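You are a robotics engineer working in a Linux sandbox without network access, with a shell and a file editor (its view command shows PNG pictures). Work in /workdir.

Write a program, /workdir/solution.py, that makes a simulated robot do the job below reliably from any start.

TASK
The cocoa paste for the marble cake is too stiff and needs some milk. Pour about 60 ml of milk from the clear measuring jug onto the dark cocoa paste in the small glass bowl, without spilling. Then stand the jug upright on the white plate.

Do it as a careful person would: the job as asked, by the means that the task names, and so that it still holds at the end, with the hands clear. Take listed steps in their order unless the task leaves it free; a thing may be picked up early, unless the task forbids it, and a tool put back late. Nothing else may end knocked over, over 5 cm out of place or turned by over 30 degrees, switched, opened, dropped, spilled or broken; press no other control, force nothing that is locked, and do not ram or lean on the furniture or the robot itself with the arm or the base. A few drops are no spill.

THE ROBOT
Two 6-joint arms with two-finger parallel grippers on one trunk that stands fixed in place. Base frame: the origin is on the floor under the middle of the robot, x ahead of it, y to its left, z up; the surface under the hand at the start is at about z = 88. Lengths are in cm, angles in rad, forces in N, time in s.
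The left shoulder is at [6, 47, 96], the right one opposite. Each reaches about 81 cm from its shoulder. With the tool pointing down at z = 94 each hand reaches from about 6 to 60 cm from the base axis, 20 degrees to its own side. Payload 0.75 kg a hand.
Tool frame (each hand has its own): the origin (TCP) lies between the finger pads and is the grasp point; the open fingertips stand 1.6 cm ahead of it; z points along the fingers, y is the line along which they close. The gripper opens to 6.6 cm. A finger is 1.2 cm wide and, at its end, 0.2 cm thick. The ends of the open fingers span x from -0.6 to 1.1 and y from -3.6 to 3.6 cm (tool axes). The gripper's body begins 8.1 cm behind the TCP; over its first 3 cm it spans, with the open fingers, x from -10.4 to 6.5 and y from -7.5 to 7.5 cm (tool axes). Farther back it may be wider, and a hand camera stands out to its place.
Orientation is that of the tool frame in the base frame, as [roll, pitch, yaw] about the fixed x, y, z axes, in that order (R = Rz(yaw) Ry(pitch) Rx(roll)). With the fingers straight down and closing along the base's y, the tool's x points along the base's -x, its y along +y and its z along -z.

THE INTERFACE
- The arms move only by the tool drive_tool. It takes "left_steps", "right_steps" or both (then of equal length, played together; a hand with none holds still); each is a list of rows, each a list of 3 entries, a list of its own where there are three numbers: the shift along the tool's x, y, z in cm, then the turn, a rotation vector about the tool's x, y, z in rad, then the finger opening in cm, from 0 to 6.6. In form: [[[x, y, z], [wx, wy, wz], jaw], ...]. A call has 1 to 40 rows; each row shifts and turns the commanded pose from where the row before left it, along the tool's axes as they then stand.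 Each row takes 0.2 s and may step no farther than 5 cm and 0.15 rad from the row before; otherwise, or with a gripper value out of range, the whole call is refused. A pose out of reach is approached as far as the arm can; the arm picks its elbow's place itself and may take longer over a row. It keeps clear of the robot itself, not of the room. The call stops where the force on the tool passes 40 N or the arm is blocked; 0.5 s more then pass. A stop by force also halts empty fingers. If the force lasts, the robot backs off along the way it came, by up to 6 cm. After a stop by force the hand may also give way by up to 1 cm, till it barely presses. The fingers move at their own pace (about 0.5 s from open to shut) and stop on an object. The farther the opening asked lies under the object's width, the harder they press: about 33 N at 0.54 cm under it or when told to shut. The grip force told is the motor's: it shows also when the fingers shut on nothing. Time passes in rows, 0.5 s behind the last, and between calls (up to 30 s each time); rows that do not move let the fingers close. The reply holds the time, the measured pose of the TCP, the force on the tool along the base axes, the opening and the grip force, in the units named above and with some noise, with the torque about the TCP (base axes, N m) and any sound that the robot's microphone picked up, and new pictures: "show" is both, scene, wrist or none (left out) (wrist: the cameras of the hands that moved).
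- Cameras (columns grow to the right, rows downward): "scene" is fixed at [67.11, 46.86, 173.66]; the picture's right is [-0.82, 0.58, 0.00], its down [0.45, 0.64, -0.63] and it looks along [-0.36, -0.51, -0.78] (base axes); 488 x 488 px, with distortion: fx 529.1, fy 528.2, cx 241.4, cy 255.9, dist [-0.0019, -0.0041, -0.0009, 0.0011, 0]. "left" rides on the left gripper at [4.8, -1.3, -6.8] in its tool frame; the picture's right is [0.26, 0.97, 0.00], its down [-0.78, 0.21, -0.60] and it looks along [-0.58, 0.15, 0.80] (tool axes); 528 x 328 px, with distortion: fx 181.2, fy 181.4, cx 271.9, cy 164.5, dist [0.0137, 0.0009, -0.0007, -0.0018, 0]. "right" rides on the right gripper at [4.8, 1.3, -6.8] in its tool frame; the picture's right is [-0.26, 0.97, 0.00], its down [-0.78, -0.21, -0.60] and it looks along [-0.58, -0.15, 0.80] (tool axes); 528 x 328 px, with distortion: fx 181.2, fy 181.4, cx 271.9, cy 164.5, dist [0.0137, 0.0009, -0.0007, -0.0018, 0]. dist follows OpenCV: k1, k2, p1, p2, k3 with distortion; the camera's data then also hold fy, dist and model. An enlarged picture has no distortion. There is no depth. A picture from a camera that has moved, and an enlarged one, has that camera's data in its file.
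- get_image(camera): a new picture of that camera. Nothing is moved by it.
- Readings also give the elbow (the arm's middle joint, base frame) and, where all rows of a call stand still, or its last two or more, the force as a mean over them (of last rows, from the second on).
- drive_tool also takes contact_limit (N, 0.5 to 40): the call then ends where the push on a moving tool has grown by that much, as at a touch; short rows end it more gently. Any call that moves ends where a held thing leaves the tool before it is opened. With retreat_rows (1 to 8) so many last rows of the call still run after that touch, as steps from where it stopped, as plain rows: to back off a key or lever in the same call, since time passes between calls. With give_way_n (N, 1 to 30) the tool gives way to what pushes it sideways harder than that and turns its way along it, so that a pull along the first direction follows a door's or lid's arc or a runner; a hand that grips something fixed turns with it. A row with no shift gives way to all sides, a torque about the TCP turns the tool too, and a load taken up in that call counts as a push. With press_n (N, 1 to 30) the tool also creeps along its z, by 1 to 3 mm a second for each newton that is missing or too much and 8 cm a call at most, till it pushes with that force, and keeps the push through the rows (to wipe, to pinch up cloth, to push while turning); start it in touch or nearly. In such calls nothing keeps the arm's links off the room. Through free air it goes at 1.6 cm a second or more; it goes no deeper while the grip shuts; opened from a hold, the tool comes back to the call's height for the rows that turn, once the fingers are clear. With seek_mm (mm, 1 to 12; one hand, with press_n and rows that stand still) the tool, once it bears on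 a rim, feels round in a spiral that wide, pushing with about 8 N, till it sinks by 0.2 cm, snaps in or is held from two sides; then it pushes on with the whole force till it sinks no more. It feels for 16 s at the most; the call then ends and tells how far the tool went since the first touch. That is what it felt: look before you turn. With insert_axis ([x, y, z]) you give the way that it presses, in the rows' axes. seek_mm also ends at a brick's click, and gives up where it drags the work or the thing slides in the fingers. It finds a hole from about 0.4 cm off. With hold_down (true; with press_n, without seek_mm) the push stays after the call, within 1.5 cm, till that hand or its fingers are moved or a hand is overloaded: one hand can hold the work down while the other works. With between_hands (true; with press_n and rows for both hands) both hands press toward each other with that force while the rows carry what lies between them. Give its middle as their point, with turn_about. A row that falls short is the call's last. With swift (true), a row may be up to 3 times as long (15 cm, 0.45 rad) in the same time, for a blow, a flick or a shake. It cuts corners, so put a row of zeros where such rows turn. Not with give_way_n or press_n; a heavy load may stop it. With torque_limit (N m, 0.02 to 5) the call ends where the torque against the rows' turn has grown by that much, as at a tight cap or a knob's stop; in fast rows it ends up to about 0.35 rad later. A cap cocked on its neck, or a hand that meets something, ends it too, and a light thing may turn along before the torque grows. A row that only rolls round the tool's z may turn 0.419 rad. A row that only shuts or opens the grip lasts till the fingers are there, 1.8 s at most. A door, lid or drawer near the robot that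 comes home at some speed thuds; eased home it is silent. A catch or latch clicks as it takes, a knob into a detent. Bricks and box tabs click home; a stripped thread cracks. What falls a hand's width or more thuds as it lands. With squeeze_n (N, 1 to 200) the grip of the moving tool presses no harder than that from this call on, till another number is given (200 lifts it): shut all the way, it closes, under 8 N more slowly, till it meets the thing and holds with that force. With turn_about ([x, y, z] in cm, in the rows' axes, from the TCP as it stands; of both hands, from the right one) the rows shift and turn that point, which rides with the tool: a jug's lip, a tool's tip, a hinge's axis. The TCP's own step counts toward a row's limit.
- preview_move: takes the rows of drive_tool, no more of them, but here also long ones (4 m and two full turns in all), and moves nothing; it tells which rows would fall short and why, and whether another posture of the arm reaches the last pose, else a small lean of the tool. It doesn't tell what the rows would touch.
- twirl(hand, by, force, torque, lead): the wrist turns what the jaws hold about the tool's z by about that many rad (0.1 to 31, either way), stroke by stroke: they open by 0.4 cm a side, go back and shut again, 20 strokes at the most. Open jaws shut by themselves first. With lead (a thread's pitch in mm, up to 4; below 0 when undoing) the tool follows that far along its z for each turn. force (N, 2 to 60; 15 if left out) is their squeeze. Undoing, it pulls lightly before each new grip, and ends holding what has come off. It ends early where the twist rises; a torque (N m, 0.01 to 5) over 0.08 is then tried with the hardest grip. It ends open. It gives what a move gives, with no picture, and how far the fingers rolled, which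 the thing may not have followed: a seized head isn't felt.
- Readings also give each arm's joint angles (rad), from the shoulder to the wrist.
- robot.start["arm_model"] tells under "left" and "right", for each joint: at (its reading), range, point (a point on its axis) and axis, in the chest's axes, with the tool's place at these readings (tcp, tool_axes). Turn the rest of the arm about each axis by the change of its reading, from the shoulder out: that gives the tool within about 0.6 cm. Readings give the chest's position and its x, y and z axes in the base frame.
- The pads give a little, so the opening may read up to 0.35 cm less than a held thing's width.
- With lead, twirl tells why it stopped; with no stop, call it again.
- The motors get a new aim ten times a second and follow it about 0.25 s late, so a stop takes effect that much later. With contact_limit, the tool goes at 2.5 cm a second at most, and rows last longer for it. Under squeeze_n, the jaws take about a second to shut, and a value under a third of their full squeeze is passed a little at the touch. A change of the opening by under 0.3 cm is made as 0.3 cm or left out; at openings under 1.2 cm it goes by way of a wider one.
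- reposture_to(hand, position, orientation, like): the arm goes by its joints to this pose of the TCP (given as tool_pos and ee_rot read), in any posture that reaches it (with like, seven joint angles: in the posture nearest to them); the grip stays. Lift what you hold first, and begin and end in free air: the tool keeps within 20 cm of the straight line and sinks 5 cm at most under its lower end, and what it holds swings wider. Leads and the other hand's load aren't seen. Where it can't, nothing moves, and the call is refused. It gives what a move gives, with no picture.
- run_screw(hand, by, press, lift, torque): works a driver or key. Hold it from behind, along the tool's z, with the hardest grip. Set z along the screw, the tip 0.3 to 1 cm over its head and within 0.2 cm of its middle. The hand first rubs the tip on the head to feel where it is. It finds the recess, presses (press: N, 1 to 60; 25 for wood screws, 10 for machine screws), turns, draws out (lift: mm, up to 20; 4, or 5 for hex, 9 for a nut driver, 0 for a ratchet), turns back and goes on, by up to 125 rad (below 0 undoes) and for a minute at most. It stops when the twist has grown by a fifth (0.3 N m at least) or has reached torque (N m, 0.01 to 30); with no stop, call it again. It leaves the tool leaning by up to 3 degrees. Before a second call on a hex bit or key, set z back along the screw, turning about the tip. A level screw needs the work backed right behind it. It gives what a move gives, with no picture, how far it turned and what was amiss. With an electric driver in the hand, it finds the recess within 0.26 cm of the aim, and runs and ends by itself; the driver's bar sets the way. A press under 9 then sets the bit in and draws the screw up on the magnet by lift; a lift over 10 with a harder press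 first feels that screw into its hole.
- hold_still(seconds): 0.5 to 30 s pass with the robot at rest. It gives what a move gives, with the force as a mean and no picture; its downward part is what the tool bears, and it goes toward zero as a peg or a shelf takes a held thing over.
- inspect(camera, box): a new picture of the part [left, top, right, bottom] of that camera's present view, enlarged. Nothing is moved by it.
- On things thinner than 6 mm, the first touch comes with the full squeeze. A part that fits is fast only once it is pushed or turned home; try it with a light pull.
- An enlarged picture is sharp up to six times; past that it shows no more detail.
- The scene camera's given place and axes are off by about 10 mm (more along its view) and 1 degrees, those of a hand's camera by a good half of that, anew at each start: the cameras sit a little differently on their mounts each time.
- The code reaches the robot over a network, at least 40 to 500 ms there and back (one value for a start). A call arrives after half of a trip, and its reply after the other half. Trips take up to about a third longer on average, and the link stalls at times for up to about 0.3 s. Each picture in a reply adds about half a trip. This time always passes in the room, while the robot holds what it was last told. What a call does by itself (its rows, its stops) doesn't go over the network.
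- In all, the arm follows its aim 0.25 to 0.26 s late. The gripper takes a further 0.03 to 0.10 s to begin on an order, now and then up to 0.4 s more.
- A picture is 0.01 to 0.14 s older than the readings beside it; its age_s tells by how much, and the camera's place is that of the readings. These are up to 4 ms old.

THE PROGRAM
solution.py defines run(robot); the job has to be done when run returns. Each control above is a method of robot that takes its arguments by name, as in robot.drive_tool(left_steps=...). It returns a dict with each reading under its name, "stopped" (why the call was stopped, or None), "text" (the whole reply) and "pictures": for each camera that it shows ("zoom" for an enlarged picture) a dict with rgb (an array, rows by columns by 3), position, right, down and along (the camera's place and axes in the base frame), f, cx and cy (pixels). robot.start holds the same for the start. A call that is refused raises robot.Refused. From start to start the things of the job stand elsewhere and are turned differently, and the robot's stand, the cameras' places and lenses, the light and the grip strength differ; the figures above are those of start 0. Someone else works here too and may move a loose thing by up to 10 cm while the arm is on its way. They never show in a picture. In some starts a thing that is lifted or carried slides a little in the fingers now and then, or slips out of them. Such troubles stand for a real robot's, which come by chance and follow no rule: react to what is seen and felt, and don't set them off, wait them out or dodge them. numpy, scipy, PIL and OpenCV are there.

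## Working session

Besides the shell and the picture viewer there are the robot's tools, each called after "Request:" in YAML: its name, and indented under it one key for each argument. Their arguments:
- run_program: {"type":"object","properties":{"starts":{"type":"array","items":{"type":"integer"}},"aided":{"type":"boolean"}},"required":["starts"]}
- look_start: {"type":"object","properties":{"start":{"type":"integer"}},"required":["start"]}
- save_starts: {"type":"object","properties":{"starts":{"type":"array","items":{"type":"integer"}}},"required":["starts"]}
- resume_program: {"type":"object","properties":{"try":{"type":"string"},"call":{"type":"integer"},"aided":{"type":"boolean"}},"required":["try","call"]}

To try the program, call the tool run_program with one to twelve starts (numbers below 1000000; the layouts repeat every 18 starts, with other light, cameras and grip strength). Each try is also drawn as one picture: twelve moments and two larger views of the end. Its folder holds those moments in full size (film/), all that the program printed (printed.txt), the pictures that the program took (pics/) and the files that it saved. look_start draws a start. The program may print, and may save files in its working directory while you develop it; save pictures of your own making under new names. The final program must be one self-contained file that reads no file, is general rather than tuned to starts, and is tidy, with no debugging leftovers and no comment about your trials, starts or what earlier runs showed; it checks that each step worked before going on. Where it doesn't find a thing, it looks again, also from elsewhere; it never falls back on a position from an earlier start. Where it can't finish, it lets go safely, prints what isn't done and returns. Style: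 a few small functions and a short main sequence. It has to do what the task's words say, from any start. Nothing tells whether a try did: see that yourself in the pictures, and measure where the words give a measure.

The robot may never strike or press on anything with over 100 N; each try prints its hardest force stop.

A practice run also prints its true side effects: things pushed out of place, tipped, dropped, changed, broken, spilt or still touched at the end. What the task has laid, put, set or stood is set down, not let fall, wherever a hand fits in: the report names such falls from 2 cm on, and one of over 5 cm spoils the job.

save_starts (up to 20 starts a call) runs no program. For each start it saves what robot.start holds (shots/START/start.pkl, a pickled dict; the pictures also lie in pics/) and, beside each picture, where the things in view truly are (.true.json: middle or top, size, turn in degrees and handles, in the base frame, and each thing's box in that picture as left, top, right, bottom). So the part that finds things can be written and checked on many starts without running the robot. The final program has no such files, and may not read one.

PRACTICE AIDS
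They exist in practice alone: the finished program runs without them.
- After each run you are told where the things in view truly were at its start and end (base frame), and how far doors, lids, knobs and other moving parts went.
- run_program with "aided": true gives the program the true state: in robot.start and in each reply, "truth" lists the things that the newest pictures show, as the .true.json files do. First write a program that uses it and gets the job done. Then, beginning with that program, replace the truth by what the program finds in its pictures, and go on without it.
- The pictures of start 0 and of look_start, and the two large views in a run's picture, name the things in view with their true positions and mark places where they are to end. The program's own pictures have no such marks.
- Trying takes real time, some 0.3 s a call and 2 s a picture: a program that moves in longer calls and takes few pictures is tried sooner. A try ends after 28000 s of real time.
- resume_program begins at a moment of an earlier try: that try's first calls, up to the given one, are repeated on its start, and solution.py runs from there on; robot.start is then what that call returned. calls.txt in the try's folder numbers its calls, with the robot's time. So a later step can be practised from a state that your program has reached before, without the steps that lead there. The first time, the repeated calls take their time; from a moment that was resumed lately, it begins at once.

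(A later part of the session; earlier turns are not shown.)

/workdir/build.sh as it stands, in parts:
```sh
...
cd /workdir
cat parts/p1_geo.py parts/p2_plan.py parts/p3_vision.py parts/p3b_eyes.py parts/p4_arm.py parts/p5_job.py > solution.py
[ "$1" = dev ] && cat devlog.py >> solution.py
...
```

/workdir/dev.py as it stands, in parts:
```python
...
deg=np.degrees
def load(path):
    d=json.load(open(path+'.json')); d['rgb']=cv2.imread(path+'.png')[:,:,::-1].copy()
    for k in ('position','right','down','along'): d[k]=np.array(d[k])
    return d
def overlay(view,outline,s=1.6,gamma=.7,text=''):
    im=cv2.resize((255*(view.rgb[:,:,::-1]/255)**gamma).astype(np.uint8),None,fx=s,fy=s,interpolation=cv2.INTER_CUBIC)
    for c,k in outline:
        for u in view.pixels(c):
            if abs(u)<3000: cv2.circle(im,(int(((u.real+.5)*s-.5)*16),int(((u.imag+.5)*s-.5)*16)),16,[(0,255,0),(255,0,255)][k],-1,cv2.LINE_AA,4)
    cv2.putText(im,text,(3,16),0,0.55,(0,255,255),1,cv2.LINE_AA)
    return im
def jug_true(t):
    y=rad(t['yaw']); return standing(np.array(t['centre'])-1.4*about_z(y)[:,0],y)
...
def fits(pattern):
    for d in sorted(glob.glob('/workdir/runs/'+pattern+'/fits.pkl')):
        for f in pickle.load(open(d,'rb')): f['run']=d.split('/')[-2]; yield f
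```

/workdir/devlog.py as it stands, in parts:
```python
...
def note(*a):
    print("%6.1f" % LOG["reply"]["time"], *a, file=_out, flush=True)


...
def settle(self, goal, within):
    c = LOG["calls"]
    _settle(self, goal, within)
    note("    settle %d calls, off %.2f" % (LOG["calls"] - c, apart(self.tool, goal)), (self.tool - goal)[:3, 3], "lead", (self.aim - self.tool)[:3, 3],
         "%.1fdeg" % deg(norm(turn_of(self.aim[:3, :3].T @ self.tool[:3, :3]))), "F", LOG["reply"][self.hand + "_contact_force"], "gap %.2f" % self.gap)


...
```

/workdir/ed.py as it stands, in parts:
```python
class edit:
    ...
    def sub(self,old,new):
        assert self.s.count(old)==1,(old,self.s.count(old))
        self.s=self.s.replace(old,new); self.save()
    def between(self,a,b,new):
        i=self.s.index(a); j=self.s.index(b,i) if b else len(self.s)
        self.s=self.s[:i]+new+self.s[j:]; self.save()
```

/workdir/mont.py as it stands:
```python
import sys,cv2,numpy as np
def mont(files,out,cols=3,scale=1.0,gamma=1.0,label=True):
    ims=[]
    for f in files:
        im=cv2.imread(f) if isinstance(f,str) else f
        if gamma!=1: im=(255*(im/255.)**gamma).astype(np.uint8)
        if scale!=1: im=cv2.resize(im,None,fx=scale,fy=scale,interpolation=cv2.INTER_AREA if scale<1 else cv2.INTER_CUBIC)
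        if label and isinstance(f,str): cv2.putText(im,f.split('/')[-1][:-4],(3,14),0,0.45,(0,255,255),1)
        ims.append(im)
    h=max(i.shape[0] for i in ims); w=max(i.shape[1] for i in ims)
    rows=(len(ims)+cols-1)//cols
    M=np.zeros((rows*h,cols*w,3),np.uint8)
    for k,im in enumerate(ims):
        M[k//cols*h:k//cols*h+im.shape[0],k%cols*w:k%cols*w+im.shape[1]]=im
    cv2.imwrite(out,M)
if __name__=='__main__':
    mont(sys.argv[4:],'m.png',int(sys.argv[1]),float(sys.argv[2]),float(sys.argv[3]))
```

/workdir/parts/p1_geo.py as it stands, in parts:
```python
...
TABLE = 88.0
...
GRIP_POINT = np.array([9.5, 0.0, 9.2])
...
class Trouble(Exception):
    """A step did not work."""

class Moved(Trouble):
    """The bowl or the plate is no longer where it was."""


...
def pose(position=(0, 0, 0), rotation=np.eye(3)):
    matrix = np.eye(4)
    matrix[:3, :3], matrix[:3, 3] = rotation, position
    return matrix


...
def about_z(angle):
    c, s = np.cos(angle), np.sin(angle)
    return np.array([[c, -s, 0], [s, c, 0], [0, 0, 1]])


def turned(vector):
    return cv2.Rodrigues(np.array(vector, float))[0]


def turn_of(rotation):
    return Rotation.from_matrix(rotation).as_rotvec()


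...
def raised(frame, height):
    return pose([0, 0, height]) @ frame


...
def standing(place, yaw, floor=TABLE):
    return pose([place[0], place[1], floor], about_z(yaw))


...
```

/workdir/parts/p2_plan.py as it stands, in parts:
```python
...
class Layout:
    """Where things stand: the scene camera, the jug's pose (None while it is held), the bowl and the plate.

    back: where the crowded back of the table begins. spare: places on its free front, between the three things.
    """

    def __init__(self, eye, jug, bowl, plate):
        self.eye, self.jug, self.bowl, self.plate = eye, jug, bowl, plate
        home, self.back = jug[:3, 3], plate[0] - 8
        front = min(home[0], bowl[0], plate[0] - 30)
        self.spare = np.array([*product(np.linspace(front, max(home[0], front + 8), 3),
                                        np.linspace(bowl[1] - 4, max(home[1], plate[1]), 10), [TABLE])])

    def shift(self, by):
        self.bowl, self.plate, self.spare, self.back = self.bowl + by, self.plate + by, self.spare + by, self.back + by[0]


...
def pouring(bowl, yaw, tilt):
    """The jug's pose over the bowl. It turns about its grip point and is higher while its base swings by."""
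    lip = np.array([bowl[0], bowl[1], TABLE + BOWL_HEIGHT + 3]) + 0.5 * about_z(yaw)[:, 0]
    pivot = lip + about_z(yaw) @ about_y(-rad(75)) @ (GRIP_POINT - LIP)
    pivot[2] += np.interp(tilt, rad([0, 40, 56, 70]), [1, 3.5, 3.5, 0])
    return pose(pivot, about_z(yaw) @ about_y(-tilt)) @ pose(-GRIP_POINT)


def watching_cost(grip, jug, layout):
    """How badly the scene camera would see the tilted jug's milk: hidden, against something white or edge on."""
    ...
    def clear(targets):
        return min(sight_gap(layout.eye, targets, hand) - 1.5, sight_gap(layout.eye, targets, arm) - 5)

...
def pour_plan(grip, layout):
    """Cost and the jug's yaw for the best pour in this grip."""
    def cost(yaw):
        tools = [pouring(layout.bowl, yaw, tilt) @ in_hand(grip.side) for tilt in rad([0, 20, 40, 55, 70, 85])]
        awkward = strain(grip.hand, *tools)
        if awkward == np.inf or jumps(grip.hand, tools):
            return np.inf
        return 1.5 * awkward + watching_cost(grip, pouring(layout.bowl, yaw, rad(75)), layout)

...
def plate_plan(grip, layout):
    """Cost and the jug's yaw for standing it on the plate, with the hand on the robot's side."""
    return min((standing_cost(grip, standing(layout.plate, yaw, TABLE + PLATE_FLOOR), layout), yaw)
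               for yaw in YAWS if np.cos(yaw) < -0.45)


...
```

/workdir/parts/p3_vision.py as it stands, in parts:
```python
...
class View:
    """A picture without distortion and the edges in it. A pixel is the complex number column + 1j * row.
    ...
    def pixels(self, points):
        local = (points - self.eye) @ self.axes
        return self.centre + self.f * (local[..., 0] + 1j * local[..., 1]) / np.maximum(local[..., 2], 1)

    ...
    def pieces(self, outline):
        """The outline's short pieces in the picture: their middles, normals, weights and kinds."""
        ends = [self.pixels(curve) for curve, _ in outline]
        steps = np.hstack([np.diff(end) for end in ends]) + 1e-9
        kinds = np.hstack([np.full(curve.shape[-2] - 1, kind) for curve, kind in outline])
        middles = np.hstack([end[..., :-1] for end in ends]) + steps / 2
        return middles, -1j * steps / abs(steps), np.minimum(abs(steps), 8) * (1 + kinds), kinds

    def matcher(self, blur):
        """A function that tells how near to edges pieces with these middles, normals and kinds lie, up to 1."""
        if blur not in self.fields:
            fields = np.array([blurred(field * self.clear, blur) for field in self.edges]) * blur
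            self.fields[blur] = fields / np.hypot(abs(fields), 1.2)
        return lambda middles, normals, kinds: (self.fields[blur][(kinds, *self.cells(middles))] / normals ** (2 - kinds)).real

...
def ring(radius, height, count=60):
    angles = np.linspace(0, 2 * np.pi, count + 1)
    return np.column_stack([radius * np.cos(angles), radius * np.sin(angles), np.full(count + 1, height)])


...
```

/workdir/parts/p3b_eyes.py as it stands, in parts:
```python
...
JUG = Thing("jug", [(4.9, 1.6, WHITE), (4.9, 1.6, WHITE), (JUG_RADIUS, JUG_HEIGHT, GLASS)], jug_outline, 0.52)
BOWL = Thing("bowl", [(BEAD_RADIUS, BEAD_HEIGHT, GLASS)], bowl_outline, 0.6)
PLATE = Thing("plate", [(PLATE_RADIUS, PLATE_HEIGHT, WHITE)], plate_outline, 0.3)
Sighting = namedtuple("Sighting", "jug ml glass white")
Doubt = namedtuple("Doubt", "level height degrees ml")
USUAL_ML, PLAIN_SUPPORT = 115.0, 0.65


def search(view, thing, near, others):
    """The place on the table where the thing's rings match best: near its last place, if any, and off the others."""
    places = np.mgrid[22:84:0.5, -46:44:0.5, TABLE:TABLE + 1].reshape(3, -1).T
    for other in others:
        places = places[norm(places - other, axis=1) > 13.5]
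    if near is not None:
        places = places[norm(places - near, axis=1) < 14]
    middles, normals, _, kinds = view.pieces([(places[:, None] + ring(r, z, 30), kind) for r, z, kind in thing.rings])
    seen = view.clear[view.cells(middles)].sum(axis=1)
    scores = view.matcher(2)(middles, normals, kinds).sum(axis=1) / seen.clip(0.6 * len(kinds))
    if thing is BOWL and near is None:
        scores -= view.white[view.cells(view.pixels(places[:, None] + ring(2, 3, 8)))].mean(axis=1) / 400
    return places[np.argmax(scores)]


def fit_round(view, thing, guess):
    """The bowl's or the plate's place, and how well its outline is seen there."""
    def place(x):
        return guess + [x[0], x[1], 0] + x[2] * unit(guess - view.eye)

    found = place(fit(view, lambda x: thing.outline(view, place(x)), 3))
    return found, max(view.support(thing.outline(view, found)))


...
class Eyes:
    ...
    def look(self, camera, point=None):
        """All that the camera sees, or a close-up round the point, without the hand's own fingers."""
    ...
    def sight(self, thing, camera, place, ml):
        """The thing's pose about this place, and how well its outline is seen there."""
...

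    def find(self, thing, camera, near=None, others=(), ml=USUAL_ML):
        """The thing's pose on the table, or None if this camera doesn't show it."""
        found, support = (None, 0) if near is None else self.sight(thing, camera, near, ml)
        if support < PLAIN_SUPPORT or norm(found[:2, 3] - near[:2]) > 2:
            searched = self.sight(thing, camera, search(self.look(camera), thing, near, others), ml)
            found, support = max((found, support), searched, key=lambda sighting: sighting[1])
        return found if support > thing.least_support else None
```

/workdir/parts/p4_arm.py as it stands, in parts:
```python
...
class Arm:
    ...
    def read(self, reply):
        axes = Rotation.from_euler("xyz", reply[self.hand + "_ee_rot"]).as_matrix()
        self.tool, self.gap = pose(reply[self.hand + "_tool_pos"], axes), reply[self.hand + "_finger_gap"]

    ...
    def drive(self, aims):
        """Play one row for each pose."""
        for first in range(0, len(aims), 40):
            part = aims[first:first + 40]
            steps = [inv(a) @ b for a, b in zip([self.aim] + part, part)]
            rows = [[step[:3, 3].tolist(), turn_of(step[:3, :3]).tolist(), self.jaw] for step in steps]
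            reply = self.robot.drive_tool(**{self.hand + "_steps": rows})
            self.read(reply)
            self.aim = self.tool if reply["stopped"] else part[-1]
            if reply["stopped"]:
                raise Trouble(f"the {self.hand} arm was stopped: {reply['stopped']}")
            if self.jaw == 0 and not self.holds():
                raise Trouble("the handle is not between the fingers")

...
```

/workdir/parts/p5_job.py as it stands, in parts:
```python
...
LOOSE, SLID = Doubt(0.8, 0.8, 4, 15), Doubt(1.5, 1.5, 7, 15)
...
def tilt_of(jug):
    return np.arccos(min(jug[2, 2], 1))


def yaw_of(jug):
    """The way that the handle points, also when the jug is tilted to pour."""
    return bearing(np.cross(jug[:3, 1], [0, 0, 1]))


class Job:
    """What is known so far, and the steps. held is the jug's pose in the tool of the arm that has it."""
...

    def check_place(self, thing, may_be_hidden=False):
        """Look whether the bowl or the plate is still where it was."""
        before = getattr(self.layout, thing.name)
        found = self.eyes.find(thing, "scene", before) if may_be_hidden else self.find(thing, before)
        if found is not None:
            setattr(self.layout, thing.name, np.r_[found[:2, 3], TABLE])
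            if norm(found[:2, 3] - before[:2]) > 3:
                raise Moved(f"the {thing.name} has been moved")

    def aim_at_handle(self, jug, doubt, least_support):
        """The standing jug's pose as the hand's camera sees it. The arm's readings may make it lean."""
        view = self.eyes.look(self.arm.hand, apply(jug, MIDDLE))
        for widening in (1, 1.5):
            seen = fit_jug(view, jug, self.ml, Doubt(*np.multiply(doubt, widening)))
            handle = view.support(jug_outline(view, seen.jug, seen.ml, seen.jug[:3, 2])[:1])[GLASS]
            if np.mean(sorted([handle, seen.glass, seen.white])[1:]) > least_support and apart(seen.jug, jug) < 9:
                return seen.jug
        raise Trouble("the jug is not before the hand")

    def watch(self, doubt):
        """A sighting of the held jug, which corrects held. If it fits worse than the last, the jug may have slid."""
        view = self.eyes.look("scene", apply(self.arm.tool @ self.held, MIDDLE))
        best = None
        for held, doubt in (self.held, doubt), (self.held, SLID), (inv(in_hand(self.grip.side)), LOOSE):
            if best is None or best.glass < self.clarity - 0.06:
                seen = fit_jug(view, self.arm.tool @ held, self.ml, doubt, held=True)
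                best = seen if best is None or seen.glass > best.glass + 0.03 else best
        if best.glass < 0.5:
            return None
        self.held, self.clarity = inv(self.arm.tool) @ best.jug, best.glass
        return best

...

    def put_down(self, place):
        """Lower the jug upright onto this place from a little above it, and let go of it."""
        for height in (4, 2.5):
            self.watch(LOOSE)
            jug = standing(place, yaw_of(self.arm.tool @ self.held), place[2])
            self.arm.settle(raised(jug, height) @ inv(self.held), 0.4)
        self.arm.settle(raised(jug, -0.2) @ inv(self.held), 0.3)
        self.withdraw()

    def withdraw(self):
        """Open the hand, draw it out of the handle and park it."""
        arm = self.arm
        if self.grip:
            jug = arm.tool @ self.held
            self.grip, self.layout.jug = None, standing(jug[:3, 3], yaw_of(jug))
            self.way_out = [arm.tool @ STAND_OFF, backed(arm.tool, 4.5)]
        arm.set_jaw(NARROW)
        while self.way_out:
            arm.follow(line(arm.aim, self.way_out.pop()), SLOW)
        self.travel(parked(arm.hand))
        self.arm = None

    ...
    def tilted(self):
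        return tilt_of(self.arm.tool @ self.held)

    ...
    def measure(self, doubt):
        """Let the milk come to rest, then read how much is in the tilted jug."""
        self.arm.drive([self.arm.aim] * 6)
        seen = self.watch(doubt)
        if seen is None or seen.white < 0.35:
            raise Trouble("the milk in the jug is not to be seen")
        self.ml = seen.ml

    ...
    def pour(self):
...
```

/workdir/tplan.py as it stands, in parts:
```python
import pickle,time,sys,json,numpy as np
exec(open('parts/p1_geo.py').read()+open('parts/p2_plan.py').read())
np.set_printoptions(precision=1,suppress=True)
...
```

View /workdir/m.png

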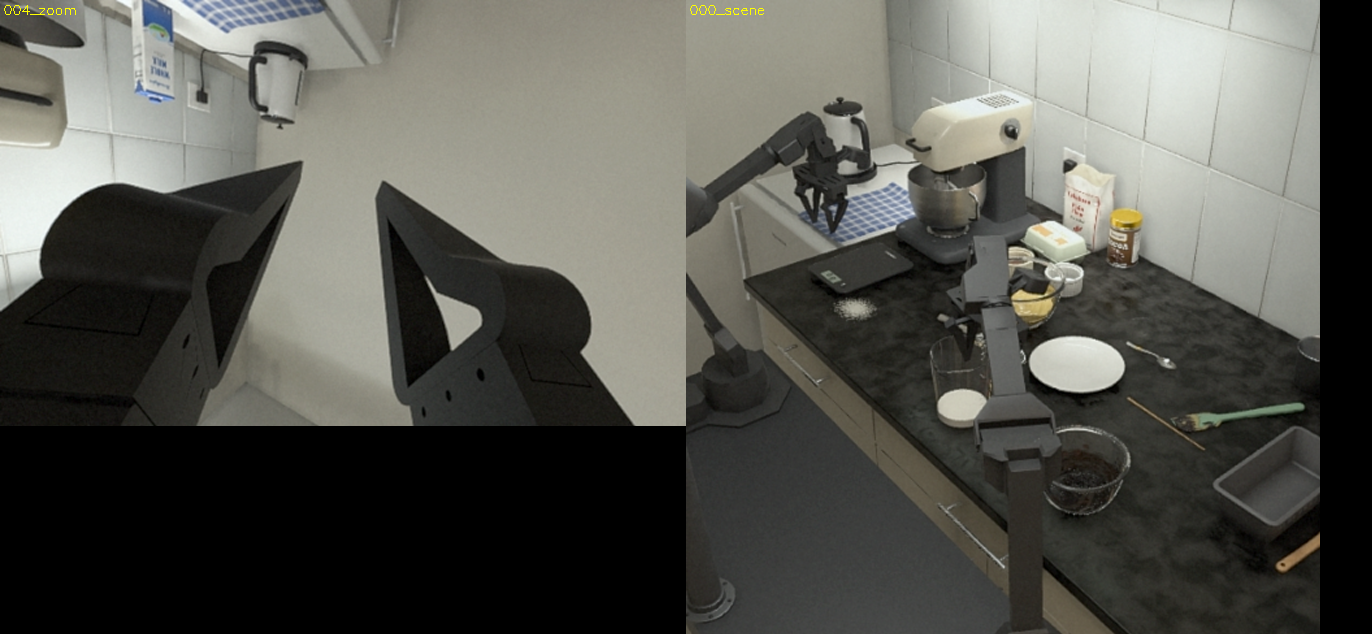

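```bash
cd /workdir; cat > t22.py <<'E'
from dev import *
from multiprocessing import Pool
def one(d):
    p=load(d+'/pics/000_scene'); T={t['name']:t for t in json.load(open(d+'/pics/000_scene.true.json'))['things']}
    v=View(p); out={}
    P=lambda n: np.r_[T[n]['centre'][:2],88] if n in T else None
    places = np.mgrid[22:84:0.5, -46:44:0.5, TABLE:TABLE + 1].reshape(3, -1).T
    for o in (P('side plate'),P('measuring jug')):
        if o is not None: places=places[norm(places-o,axis=1)>13.5]
    if P('small glass bowl') is None: return d,None
    middles, normals, _, kinds = v.pieces([(places[:, None] + ring(r, z, 30), kind) for r, z, kind in BOWL.rings])
    seen = v.clear[v.cells(middles)].sum(axis=1)
    s = v.matcher(2)(middles, normals, kinds).sum(axis=1) / seen.clip(0.6 * len(kinds))
    cells=v.cells(v.pixels(places[:, None] + ring(2, 3, 8)))
    near=norm(places-P('small glass bowl'),axis=1)<5
    for name,pen in (('min400',v.white[cells].mean(axis=1)/400),('max400',v.rgb.max(axis=2)[cells].mean(axis=1)/400),('max250',v.rgb.max(axis=2)[cells].mean(axis=1)/250)):
        sc=s-pen; out[name]=(sc[near].max()-sc[~near].max(), places[~near][sc[~near].argmax()][:2])
    i=np.flatnonzero(near)[s[near].argmax()]
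    out['true']=(s[i],v.rgb.max(axis=2)[cells].mean(axis=1)[i])
    big=P('large glass bowl')
    if big is not None:
        nb=norm(places-big,axis=1)<7
        if nb.any(): j=np.flatnonzero(nb)[s[nb].argmax()]; out['big']=(s[j],v.rgb.max(axis=2)[cells].mean(axis=1)[j])
    return d,out
R=[r for r in Pool(4).map(one,sorted(glob.glob('shots/*')))]
print([d for d,o in R if o is None]); R=[r for r in R if r[1]]
for k in ('min400','max400','max250'):
    print(k,[(d[6:],round(float(o[k][0]),2),o[k][1].tolist()) for d,o in sorted(R,key=lambda r:r[1][k][0])[:7]])
t=np.array([o['true'] for d,o in R]); print('true s',np.percentile(t[:,0],[0,5,50,100]),'bright',np.percentile(t[:,1],[0,50,90,95,100]))
t=np.array([o['big'] for d,o in R if 'big' in o]); print(len(t),'big s',np.percentile(t[:,0],[0,5,50,100]),'bright',np.percentile(t[:,1],[0,5,10,50,100]))
E
nproc; OMP_NUM_THREADS=1 python3 t22.py
```

```text
2
[]
min400 [('55', -0.09, [83.5, -37.5]), ('316', -0.01, [83.0, 40.5]), ('350', 0.02, [82.0, 31.0]), ('303', 0.04, [38.5, -24.0]), ('326', 0.04, [69.0, 25.5]), ('317', 0.06, [83.5, -21.0]), ('9', 0.06, [69.5, 30.5])]
max400 [('55', -0.01, [77.5, -9.0]), ('350', 0.02, [82.0, 31.0]), ('316', 0.03, [83.0, 40.5]), ('303', 0.04, [38.5, -24.0]), ('317', 0.06, [83.5, -20.5]), ('307', 0.09, [73.0, -26.0]), ('17', 0.1, [76.0, -24.0])]
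max250 [('55', -0.03, [77.5, -9.0]), ('303', 0.02, [38.5, -24.0]), ('317', 0.03, [83.5, -20.5]), ('350', 0.04, [81.5, 31.0]), ('17', 0.07, [76.0, -24.0]), ('307', 0.08, [73.0, -26.0]), ('28', 0.08, [75.5, -25.5])]
true s [0.45 0.6  0.7  0.75] bright [15.11 31.33 49.31 54.96 66.67]Traceback (most recent call last):
  File "/workdir/t22.py", line 30, in <module>
    t=np.array([o['big'] for d,o in R if 'big' in o]); print(len(t),'big s',np.percentile(t[:,0],[0,5,50,100]),'bright',np.percentile(t[:,1],[0,5,10,50,100]))
                                                                                          ~^^^^^
IndexError: too many indices for array: array is 1-dimensional, but 2 were indexed
```

```bash
cd /workdir; python3 mont.py 3 1.0 0.7 $(for s in 55 350 316 303 317 214; do cp shots/$s/pics/000_scene.png /tmp/s$s.png; echo /tmp/s$s.png; done); python3 -c "
import json,glob,collections
c=collections.Counter()
for f in glob.glob('shots/*/pics/000_scene.true.json'):
    for t in json.load(open(f))['things']: c[t['name']]+=1
print(c)"
```

```text
Counter({'measuring jug': 118, 'small glass bowl': 118, 'side plate': 118, 'whisk': 88, 'oven glove': 44, 'pastry brush': 37, 'kitchen scale': 23, 'kitchen scale tare button': 21, 'loaf tin': 16})
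```

View /workdir/m.png

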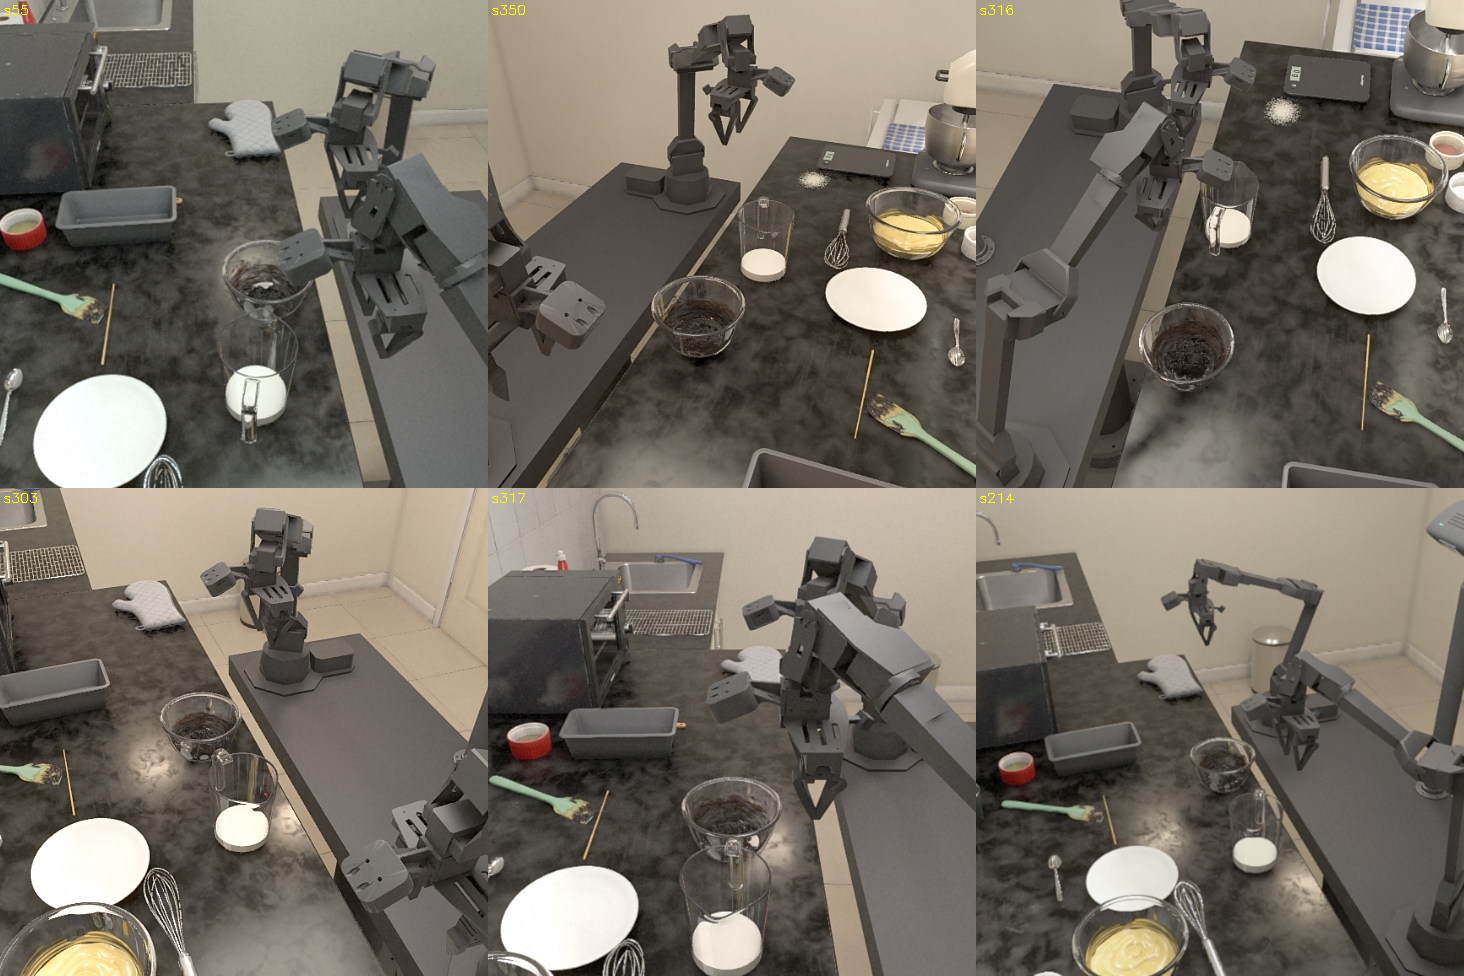

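```bash
cd /workdir; cat > t23.py <<'E'
from dev import *
import collections
per=collections.defaultdict(list)
for f in fits('01[6-9]_*'):
    if f['who'][-1]=='watch' and f['who'][-2]=='measure' and '214' not in f['run']:
        j,ml,g,w=f['seen']; per[f['run']].append((deg(tilt_of(j)),ml,g,w))
for r,v in per.items():
    v=np.array(v); a=v[v[:,0]<50]; b=v[v[:,0]>=50]
    if len(b): print(r,'42deg g %.2f w %.2f | later min g %.2f w %.2f n %d'%(a[0,2],a[0,3],b[:,2].min(),b[:,3].min(),len(b)))
E
python3 t23.py; cat ed.py
```

```text
016_start126 42deg g 0.86 w 0.77 | later min g 0.83 w 0.73 n 13
016_start127 42deg g 0.82 w 0.78 | later min g 0.83 w 0.71 n 12
016_start129 42deg g 0.82 w 0.72 | later min g 0.58 w 0.57 n 14
016_start130 42deg g 0.87 w 0.82 | later min g 0.81 w 0.79 n 10
016_start131 42deg g 0.84 w 0.71 | later min g 0.84 w 0.72 n 11
016_start132 42deg g 0.80 w 0.77 | later min g 0.78 w 0.68 n 9
016_start133 42deg g 0.84 w 0.75 | later min g 0.82 w 0.75 n 11
016_start134 42deg g 0.87 w 0.66 | later min g 0.79 w 0.72 n 11
016_start135 42deg g 0.80 w 0.72 | later min g 0.78 w 0.72 n 9
016_start136 42deg g 0.84 w 0.84 | later min g 0.82 w 0.77 n 11
016_start137 42deg g 0.82 w 0.72 | later min g 0.81 w 0.72 n 10
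017_start12 42deg g 0.86 w 0.67 | later min g 0.84 w 0.69 n 11
017_start128 42deg g 0.80 w 0.76 | later min g 0.80 w 0.70 n 10
017_start13 42deg g 0.87 w 0.77 | later min g 0.82 w 0.71 n 11
017_start14 42deg g 0.78 w 0.63 | later min g 0.75 w 0.62 n 12
017_start17 42deg g 0.87 w 0.77 | later min g 0.81 w 0.75 n 11
017_start23 42deg g 0.83 w 0.69 | later min g 0.76 w 0.73 n 11
017_start30 42deg g 0.82 w 0.60 | later min g 0.79 w 0.67 n 11
017_start38 42deg g 0.83 w 0.63 | later min g 0.79 w 0.64 n 12
017_start41 42deg g 0.77 w 0.59 | later min g 0.60 w 0.55 n 12
019_start200 42deg g 0.83 w 0.68 | later min g 0.73 w 0.58 n 14
019_start201 42deg g 0.87 w 0.74 | later min g 0.84 w 0.74 n 14
019_start202 42deg g 0.65 w 0.67 | later min g 0.62 w 0.71 n 11
019_start203 42deg g 0.87 w 0.81 | later min g 0.83 w 0.77 n 12
019_start210 42deg g 0.80 w 0.74 | later min g 0.76 w 0.71 n 13
019_start211 42deg g 0.83 w 0.71 | later min g 0.82 w 0.71 n 12
019_start212 42deg g 0.81 w 0.54 | later min g 0.56 w 0.46 n 12
019_start213 42deg g 0.85 w 0.76 | later min g 0.83 w 0.64 n 12
019_start215 42deg g 0.62 w 0.69 | later min g 0.50 w 0.57 n 30
019_start216 42deg g 0.63 w 0.37 | later min g 0.59 w 0.61 n 14
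019_start217 42deg g 0.88 w 0.79 | later min g 0.83 w 0.78 n 11
class edit:
    def __init__(self,path): self.path=path; self.s=open(path).read()
    def save(self): open(self.path,'w').write(self.s)
    def sub(self,old,new):
        assert self.s.count(old)==1,(old,self.s.count(old))
        self.s=self.s.replace(old,new); self.save()
    def between(self,a,b,new):
        i=self.s.index(a); j=self.s.index(b,i) if b else len(self.s)
        self.s=self.s[:i]+new+self.s[j:]; self.save()
```

```bash
cd /workdir; python3 mont.py 3 0.95 1.0 runs/019_start215/o030.jpg runs/019_start215/o040.jpg runs/019_start215/o047.jpg runs/019_start216/o035.jpg runs/019_start216/o045.jpg runs/019_start216/o052.jpg
```

```text
(no output)
```

View /workdir/m.png

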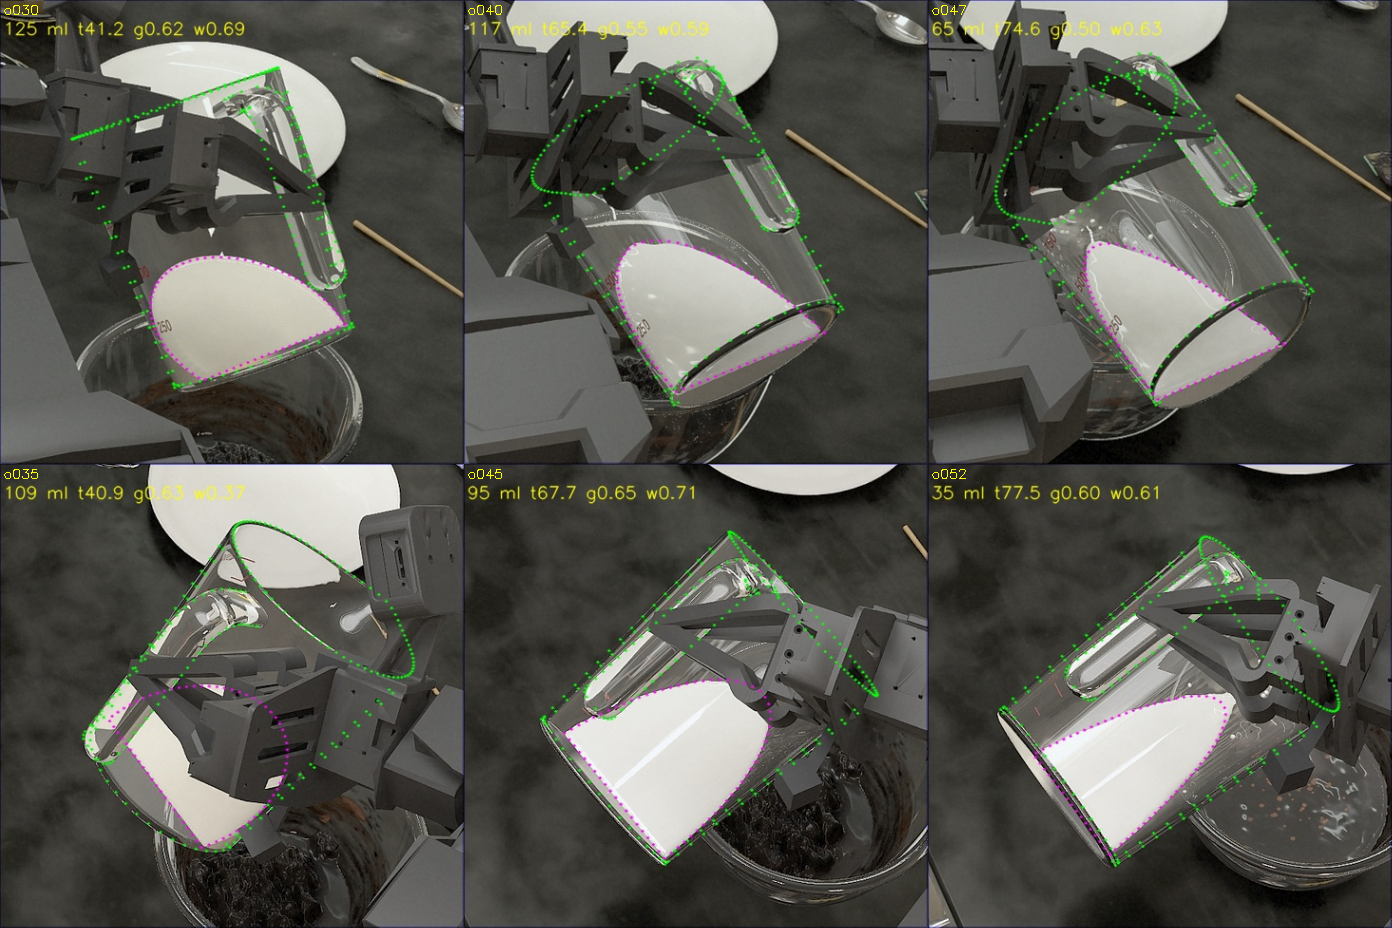

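```bash
cd /workdir; cp -r parts parts_v019; cat > e20.py <<'E'
from ed import edit
e=edit('parts/p3b_eyes.py')
e.sub('''bowl_outline, 0.6)''','''bowl_outline, 0.5)''')
e.sub('''plate_outline, 0.3)''','''plate_outline, 0.38)''')
e.sub('''USUAL_ML, PLAIN_SUPPORT = 115.0, 0.65''','''USUAL_ML, PLAIN_SUPPORT, DARK = 115.0, 0.7, 110''')
e.between('def search(','def fit_round(','''def search(view, thing, near, others):
    """The places on the table where the thing's rings match best: near its last place, if any, and off the others."""
    places = np.mgrid[22:80:0.5, -46:44:0.5, TABLE:TABLE + 1].reshape(3, -1).T
    for other in others:
        places = places[norm(places - other, axis=1) > 13.5]
    if near is not None:
        places = places[norm(places - near, axis=1) < 14]
    elif thing is BOWL:
        contents = view.rgb.max(axis=2)[view.cells(view.pixels(places[:, None] + ring(2, 3, 8)))]
        places = places[contents.mean(axis=1) < DARK]
    middles, normals, _, kinds = view.pieces([(places[:, None] + ring(r, z, 30), kind) for r, z, kind in thing.rings])
    seen = view.clear[view.cells(middles)].sum(axis=1)
    scores = view.matcher(2)(middles, normals, kinds).sum(axis=1) / seen.clip(0.7 * len(kinds))
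    for _ in range(4 if near is None else 2):
        best = places[np.argmax(scores)]
        scores[norm(places - best, axis=1) < 5] = -np.inf
        yield best


''')
e.between('    def find(self, thing, camera',None,'''    def find(self, thing, camera, near=None, others=(), ml=USUAL_ML):
        """The thing's pose on the table, or None if this camera doesn't show it. Its last place counts for a little."""
        def likely_places():
            if near is not None:
                yield near
            yield from search(self.look(camera), thing, near, others)

        best, most = None, thing.least_support
        for place in likely_places():
            found, support = self.sight(thing, camera, place, ml)
            if near is not None and norm(found[:2, 3] - near[:2]) < 1.5:
                support += 0.1
            if support > most:
                best, most = found, support
            if most > PLAIN_SUPPORT:
                break
        return best
''')
e=edit('parts/p5_job.py')
e.between('    def check_place(','    def aim_at_handle(','''    def check_place(self, thing, may_be_hidden=False):
        """Look whether the bowl or the plate is still where it was. A hand's camera tells that only roughly."""
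        before = getattr(self.layout, thing.name)
        found = self.eyes.find(thing, "scene", before)
        if found is None and not may_be_hidden:
            rough = self.find(thing, before)
            found = rough if norm(rough[:2, 3] - before[:2]) > 4.5 else None
        if found is not None:
            setattr(self.layout, thing.name, np.r_[found[:2, 3], TABLE])
            if norm(found[:2, 3] - before[:2]) > 3:
                raise Moved(f"the {thing.name} has been moved")

''')
e.sub('''        if best.glass < 0.5:
            return None''','''        if best.glass + best.white / 4 < 0.52:
            return None''')
e.sub('''        if seen is None or seen.white < 0.35:
            raise Trouble''','''        if seen is None or seen.white < (0.35 if self.tilted() > rad(50) else 0.2):
            self.layout.blind_yaws.append(yaw_of(self.arm.tool @ self.held))
            raise Trouble''')
e=edit('parts/p2_plan.py')
e.sub('''between the three things.
    """''','''between the three things.
    blind_yaws: the jug's yaws at which its milk could not be seen in a pour.
    """''')
e.sub('''self.eye, self.jug, self.bowl, self.plate = eye, jug, bowl, plate''','''self.eye, self.jug, self.bowl, self.plate, self.blind_yaws = eye, jug, bowl, plate, []''')
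e.sub('''        return 1.5 * awkward + watching_cost(grip, pouring(layout.bowl, yaw, rad(75)), layout)''','''        blind = sum(np.cos(yaw - other) > 0.85 for other in layout.blind_yaws)
        return 1.5 * awkward + 3 * blind + watching_cost(grip, pouring(layout.bowl, yaw, rad(75)), layout)''')
E
python3 e20.py; cat > t24.py <<'E'
from dev import *
from multiprocessing import Pool
def one(d):
    p=load(d+'/pics/000_scene'); T={t['name']:t for t in json.load(open(d+'/pics/000_scene.true.json'))['things']}
    v=View(p); P=lambda n: np.r_[T[n]['centre'][:2],88]
    plate,jug,bowl=P('side plate'),jug_true(T['measuring jug'])[:3,3],P('small glass bowl')
    rank=lambda g,t: next((i for i,c in enumerate(g) if norm(c-t)<4.5),9)
    return d[6:],rank(search(v,PLATE,None,[]),plate),rank(search(v,JUG,None,[plate]),jug),rank(search(v,BOWL,None,[plate,jug]),bowl),plate,jug,bowl
R=Pool(2).map(one,sorted(glob.glob('shots/*')))
print([r[:4] for r in R if any(r[1:4])])
for k in (4,5,6): a=np.array([r[k] for r in R]); print(a.min(0),a.max(0))
E
OMP_NUM_THREADS=1 python3 t24.py; grep -h -o '{"name": "kitchen scale[^}]*}' shots/316/pics/000_scene.true.json
```

```text
[('310', 9, 0, 0), ('350', 0, 9, 0), ('44', 0, 9, 0)]
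[64.  1. 88.] [69. 21. 88.]
[31.49 -6.63 88.  ] [48.28 22.21 88.  ]
[ 32.7 -30.8  88. ] [56.3 -5.3 88. ]
```

```bash
cd /workdir; cat > t25.py <<'E'
from dev import *
ims=[]
for s,thing in (('310',PLATE),('350',JUG),('44',JUG)):
    d='shots/'+s; p=load(d+'/pics/000_scene'); T={t['name']:t for t in json.load(open(d+'/pics/000_scene.true.json'))['things']}
    v=View(p); plate=np.r_[T['side plate']['centre'][:2],88]; jug=jug_true(T['measuring jug'])[:3,3]
    c=list(search(v,thing,None,[] if thing is PLATE else [plate])); print(s,plate,jug,c)
    cv2.imwrite(f'/tmp/q{s}.png',overlay(v,[(ring(r,z)+x,k) for x in c[:2] for r,z,k in thing.rings],1.0))
E
python3 t25.py; python3 mont.py 3 1 1 /tmp/q310.png /tmp/q350.png /tmp/q44.png; grep -l "kitchen scale" shots/*/pics/000_scene.true.json | cut -d/ -f2 | xargs; grep -h -o '{"name": "kitchen scale[^}]*}' shots/*/pics/000_scene.true.json | head -4
```

```text
310 [64.  6. 88.] [35.85 16.61 88.  ] [array([68.5,  7. , 88. ]), array([72.5, 33.5, 88. ]), array([44.,  0., 88.]), array([44.5, 15. , 88. ])]
350 [64. 11. 88.] [39.08 14.68 88.  ] [array([36.5, 19. , 88. ]), array([66.5, 35.5, 88. ]), array([79.5, 22. , 88. ]), array([70. , 43.5, 88. ])]
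44 [64. 11. 88.] [39.08 14.68 88.  ] [array([42.5, 11.5, 88. ]), array([73. , 30.5, 88. ]), array([73. , 38.5, 88. ]), array([79.5, 30.5, 88. ])]
1 2 20 21 215 3 303 307 308 309 325 326 327 339 343 344 345 357 38 39 51 56 57
{"name": "kitchen scale tare button", "centre": [41.6, 64.2, 89.9], "handles": [[41.6, 64.2, 90.1]], "moves": "slides", "axis": [0.0, 0.0, -1.0], "now": -0.0, "shut_open": [0.0, 0.2]}
{"name": "kitchen scale", "centre": [50.0, 70.0, 88.9], "size": [17.0, 22.0, 1.8], "yaw": -88.0, "tilt": 0, "foot_top_z": [88.0, 89.8]}
{"name": "kitchen scale tare button", "centre": [41.6, 59.2, 89.9], "handles": [[41.6, 59.2, 90.1]], "moves": "slides", "axis": [0.0, 0.0, -1.0], "now": -0.0, "shut_open": [0.0, 0.2]}
{"name": "kitchen scale", "centre": [50.0, 65.0, 88.9], "size": [17.0, 22.0, 1.8], "yaw": -88.0, "tilt": 0, "foot_top_z": [88.0, 89.8]}
```

View /workdir/m.png

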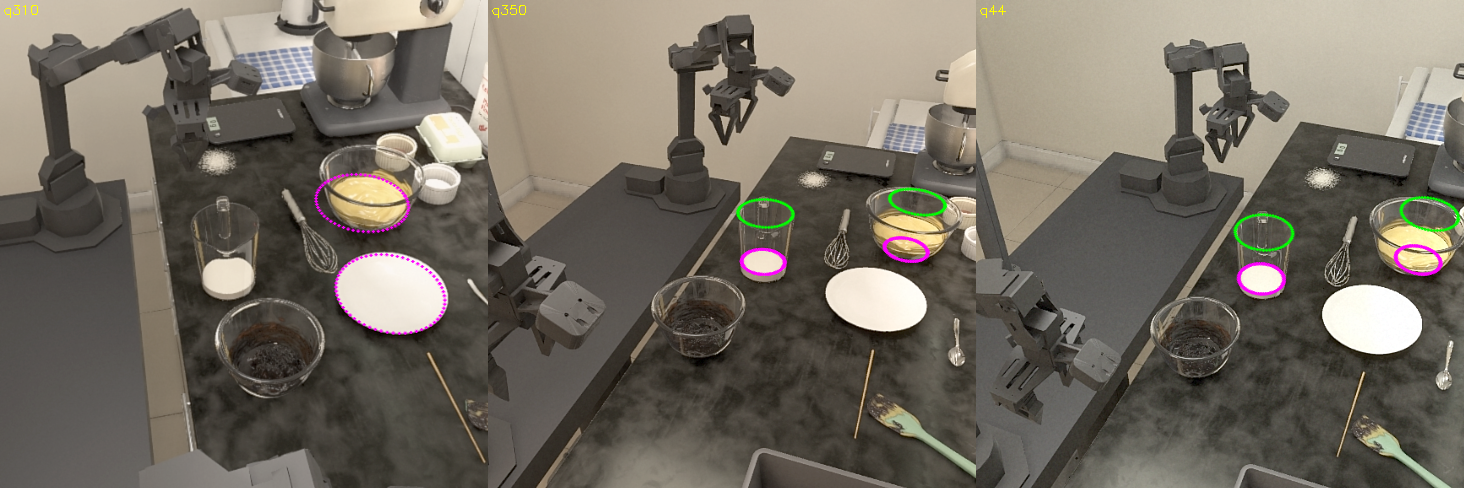

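```bash
cd /workdir; cat > e21.py <<'E'
from ed import edit
e=edit('parts/p1_geo.py')
e.sub('''class Moved(Trouble):''','''class Stopped(Trouble):
    """An arm has been stopped on its way."""


class Moved(Trouble):''')
e=edit('parts/p4_arm.py')
e.sub('''raise Trouble(f"the {self.hand} arm was stopped''','''raise Stopped(f"the {self.hand} arm was stopped''')
e=edit('parts/p5_job.py')
e.between('    def put_down(','    def withdraw(','''    def lower(self, place):
        for height in (4, 2.5):
            self.watch(LOOSE)
            jug = standing(place, yaw_of(self.arm.tool @ self.held), place[2])
            self.arm.settle(raised(jug, height) @ inv(self.held), 0.4)
        self.arm.settle(raised(jug, -0.2) @ inv(self.held), 0.3)

    def put_down(self, place):
        """Lower the jug upright onto this place from a little above it, and let go of it once it stands."""
        try:
            self.lower(place)
        except Stopped:
            seen = self.watch(LOOSE)
            if seen is not None and seen.jug[2, 3] > place[2] + 1.2:
                raise
        self.withdraw()

''')
E
python3 e21.py
cat > devfake.py <<'E'


# ======== development: pretend that things were moved or slid
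FAKE = {"done": set(), "skip": 0}


def fake_rng(job):
    return FAKE.setdefault("rng", np.random.default_rng(int(abs(job.eyes.first["scene"].eye).sum() * 100)))


def fake_shift(job, lo=6, hi=10):
    r = fake_rng(job)
    return about_z(r.uniform(0, 6.28))[:, 0] * r.uniform(lo, hi)


def once(name):
    new = name not in FAKE["done"]
    FAKE["done"].add(name)
    return new


_pick_up, _pour, _stand, _check, _brim, _measure = Job.pick_up, Job.pour, Job.stand_on_plate, Job.check_place, Job.bring_to_brim, Job.measure
_survey = Job.survey


def survey(self):
    _survey(self)
    d = fake_shift(self, 3, 10)
    self.layout.jug = standing(self.layout.jug[:3, 3] + d, yaw_of(self.layout.jug) + fake_rng(self).normal() * 0.2)
    note("FAKE jug believed off by", d)


def pour(self):
    if once("bowl"):
        for _ in range(20):
            d = fake_shift(self, 3, 10)
            self.layout.bowl = self.layout.bowl + d
            if pour_plan(self.grip, self.layout)[0] < np.inf:
                break
            self.layout.bowl = self.layout.bowl - d
        FAKE["skip"] = 1
        note("FAKE bowl believed off by", d)
    _pour(self)


def stand(self):
    if once("plate"):
        for _ in range(20):
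            d = fake_shift(self, 3, 10)
            self.layout.plate = self.layout.plate + d
            if plate_plan(self.grip, self.layout)[0] < np.inf and d[1] < 2:
                break
            self.layout.plate = self.layout.plate - d
        note("FAKE plate believed off by", d)
    _stand(self)


def check(self, thing, may_be_hidden=False):
    if FAKE["skip"]:
        FAKE["skip"] -= 1
        return
    _check(self, thing, may_be_hidden)


def measure(self, doubt):
    FAKE["m"] = FAKE.get("m", 0) + 1
    if FAKE["m"] in (3, 8):
        r = fake_rng(self)
        slide = pose([0, 0, r.uniform(0.3, 1.5)]) @ pose(GRIP_POINT, turned([rad(r.normal() * 5), 0, 0])) @ pose(-GRIP_POINT)
        self.held = self.held @ slide
        note("FAKE slid", slide[:3, 3], deg(turn_of(slide[:3, :3])))
    _measure(self, doubt)


Job.survey, Job.pour, Job.stand_on_plate, Job.check_place, Job.measure = survey, pour, stand, check, measure
E
cat > build.sh <<'E'
#!/bin/bash
cd /workdir
cat parts/p1_geo.py parts/p2_plan.py parts/p3_vision.py parts/p3b_eyes.py parts/p4_arm.py parts/p5_job.py > solution.py
[ -n "$1" ] && cat devlog.py >> solution.py
[ -n "$2" ] && cat $2 >> solution.py
python3 -c "import ast;ast.parse(open('solution.py').read())" && wc -l solution.py
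E
./build.sh dev devfake.py
```

```text
1313 solution.py
```

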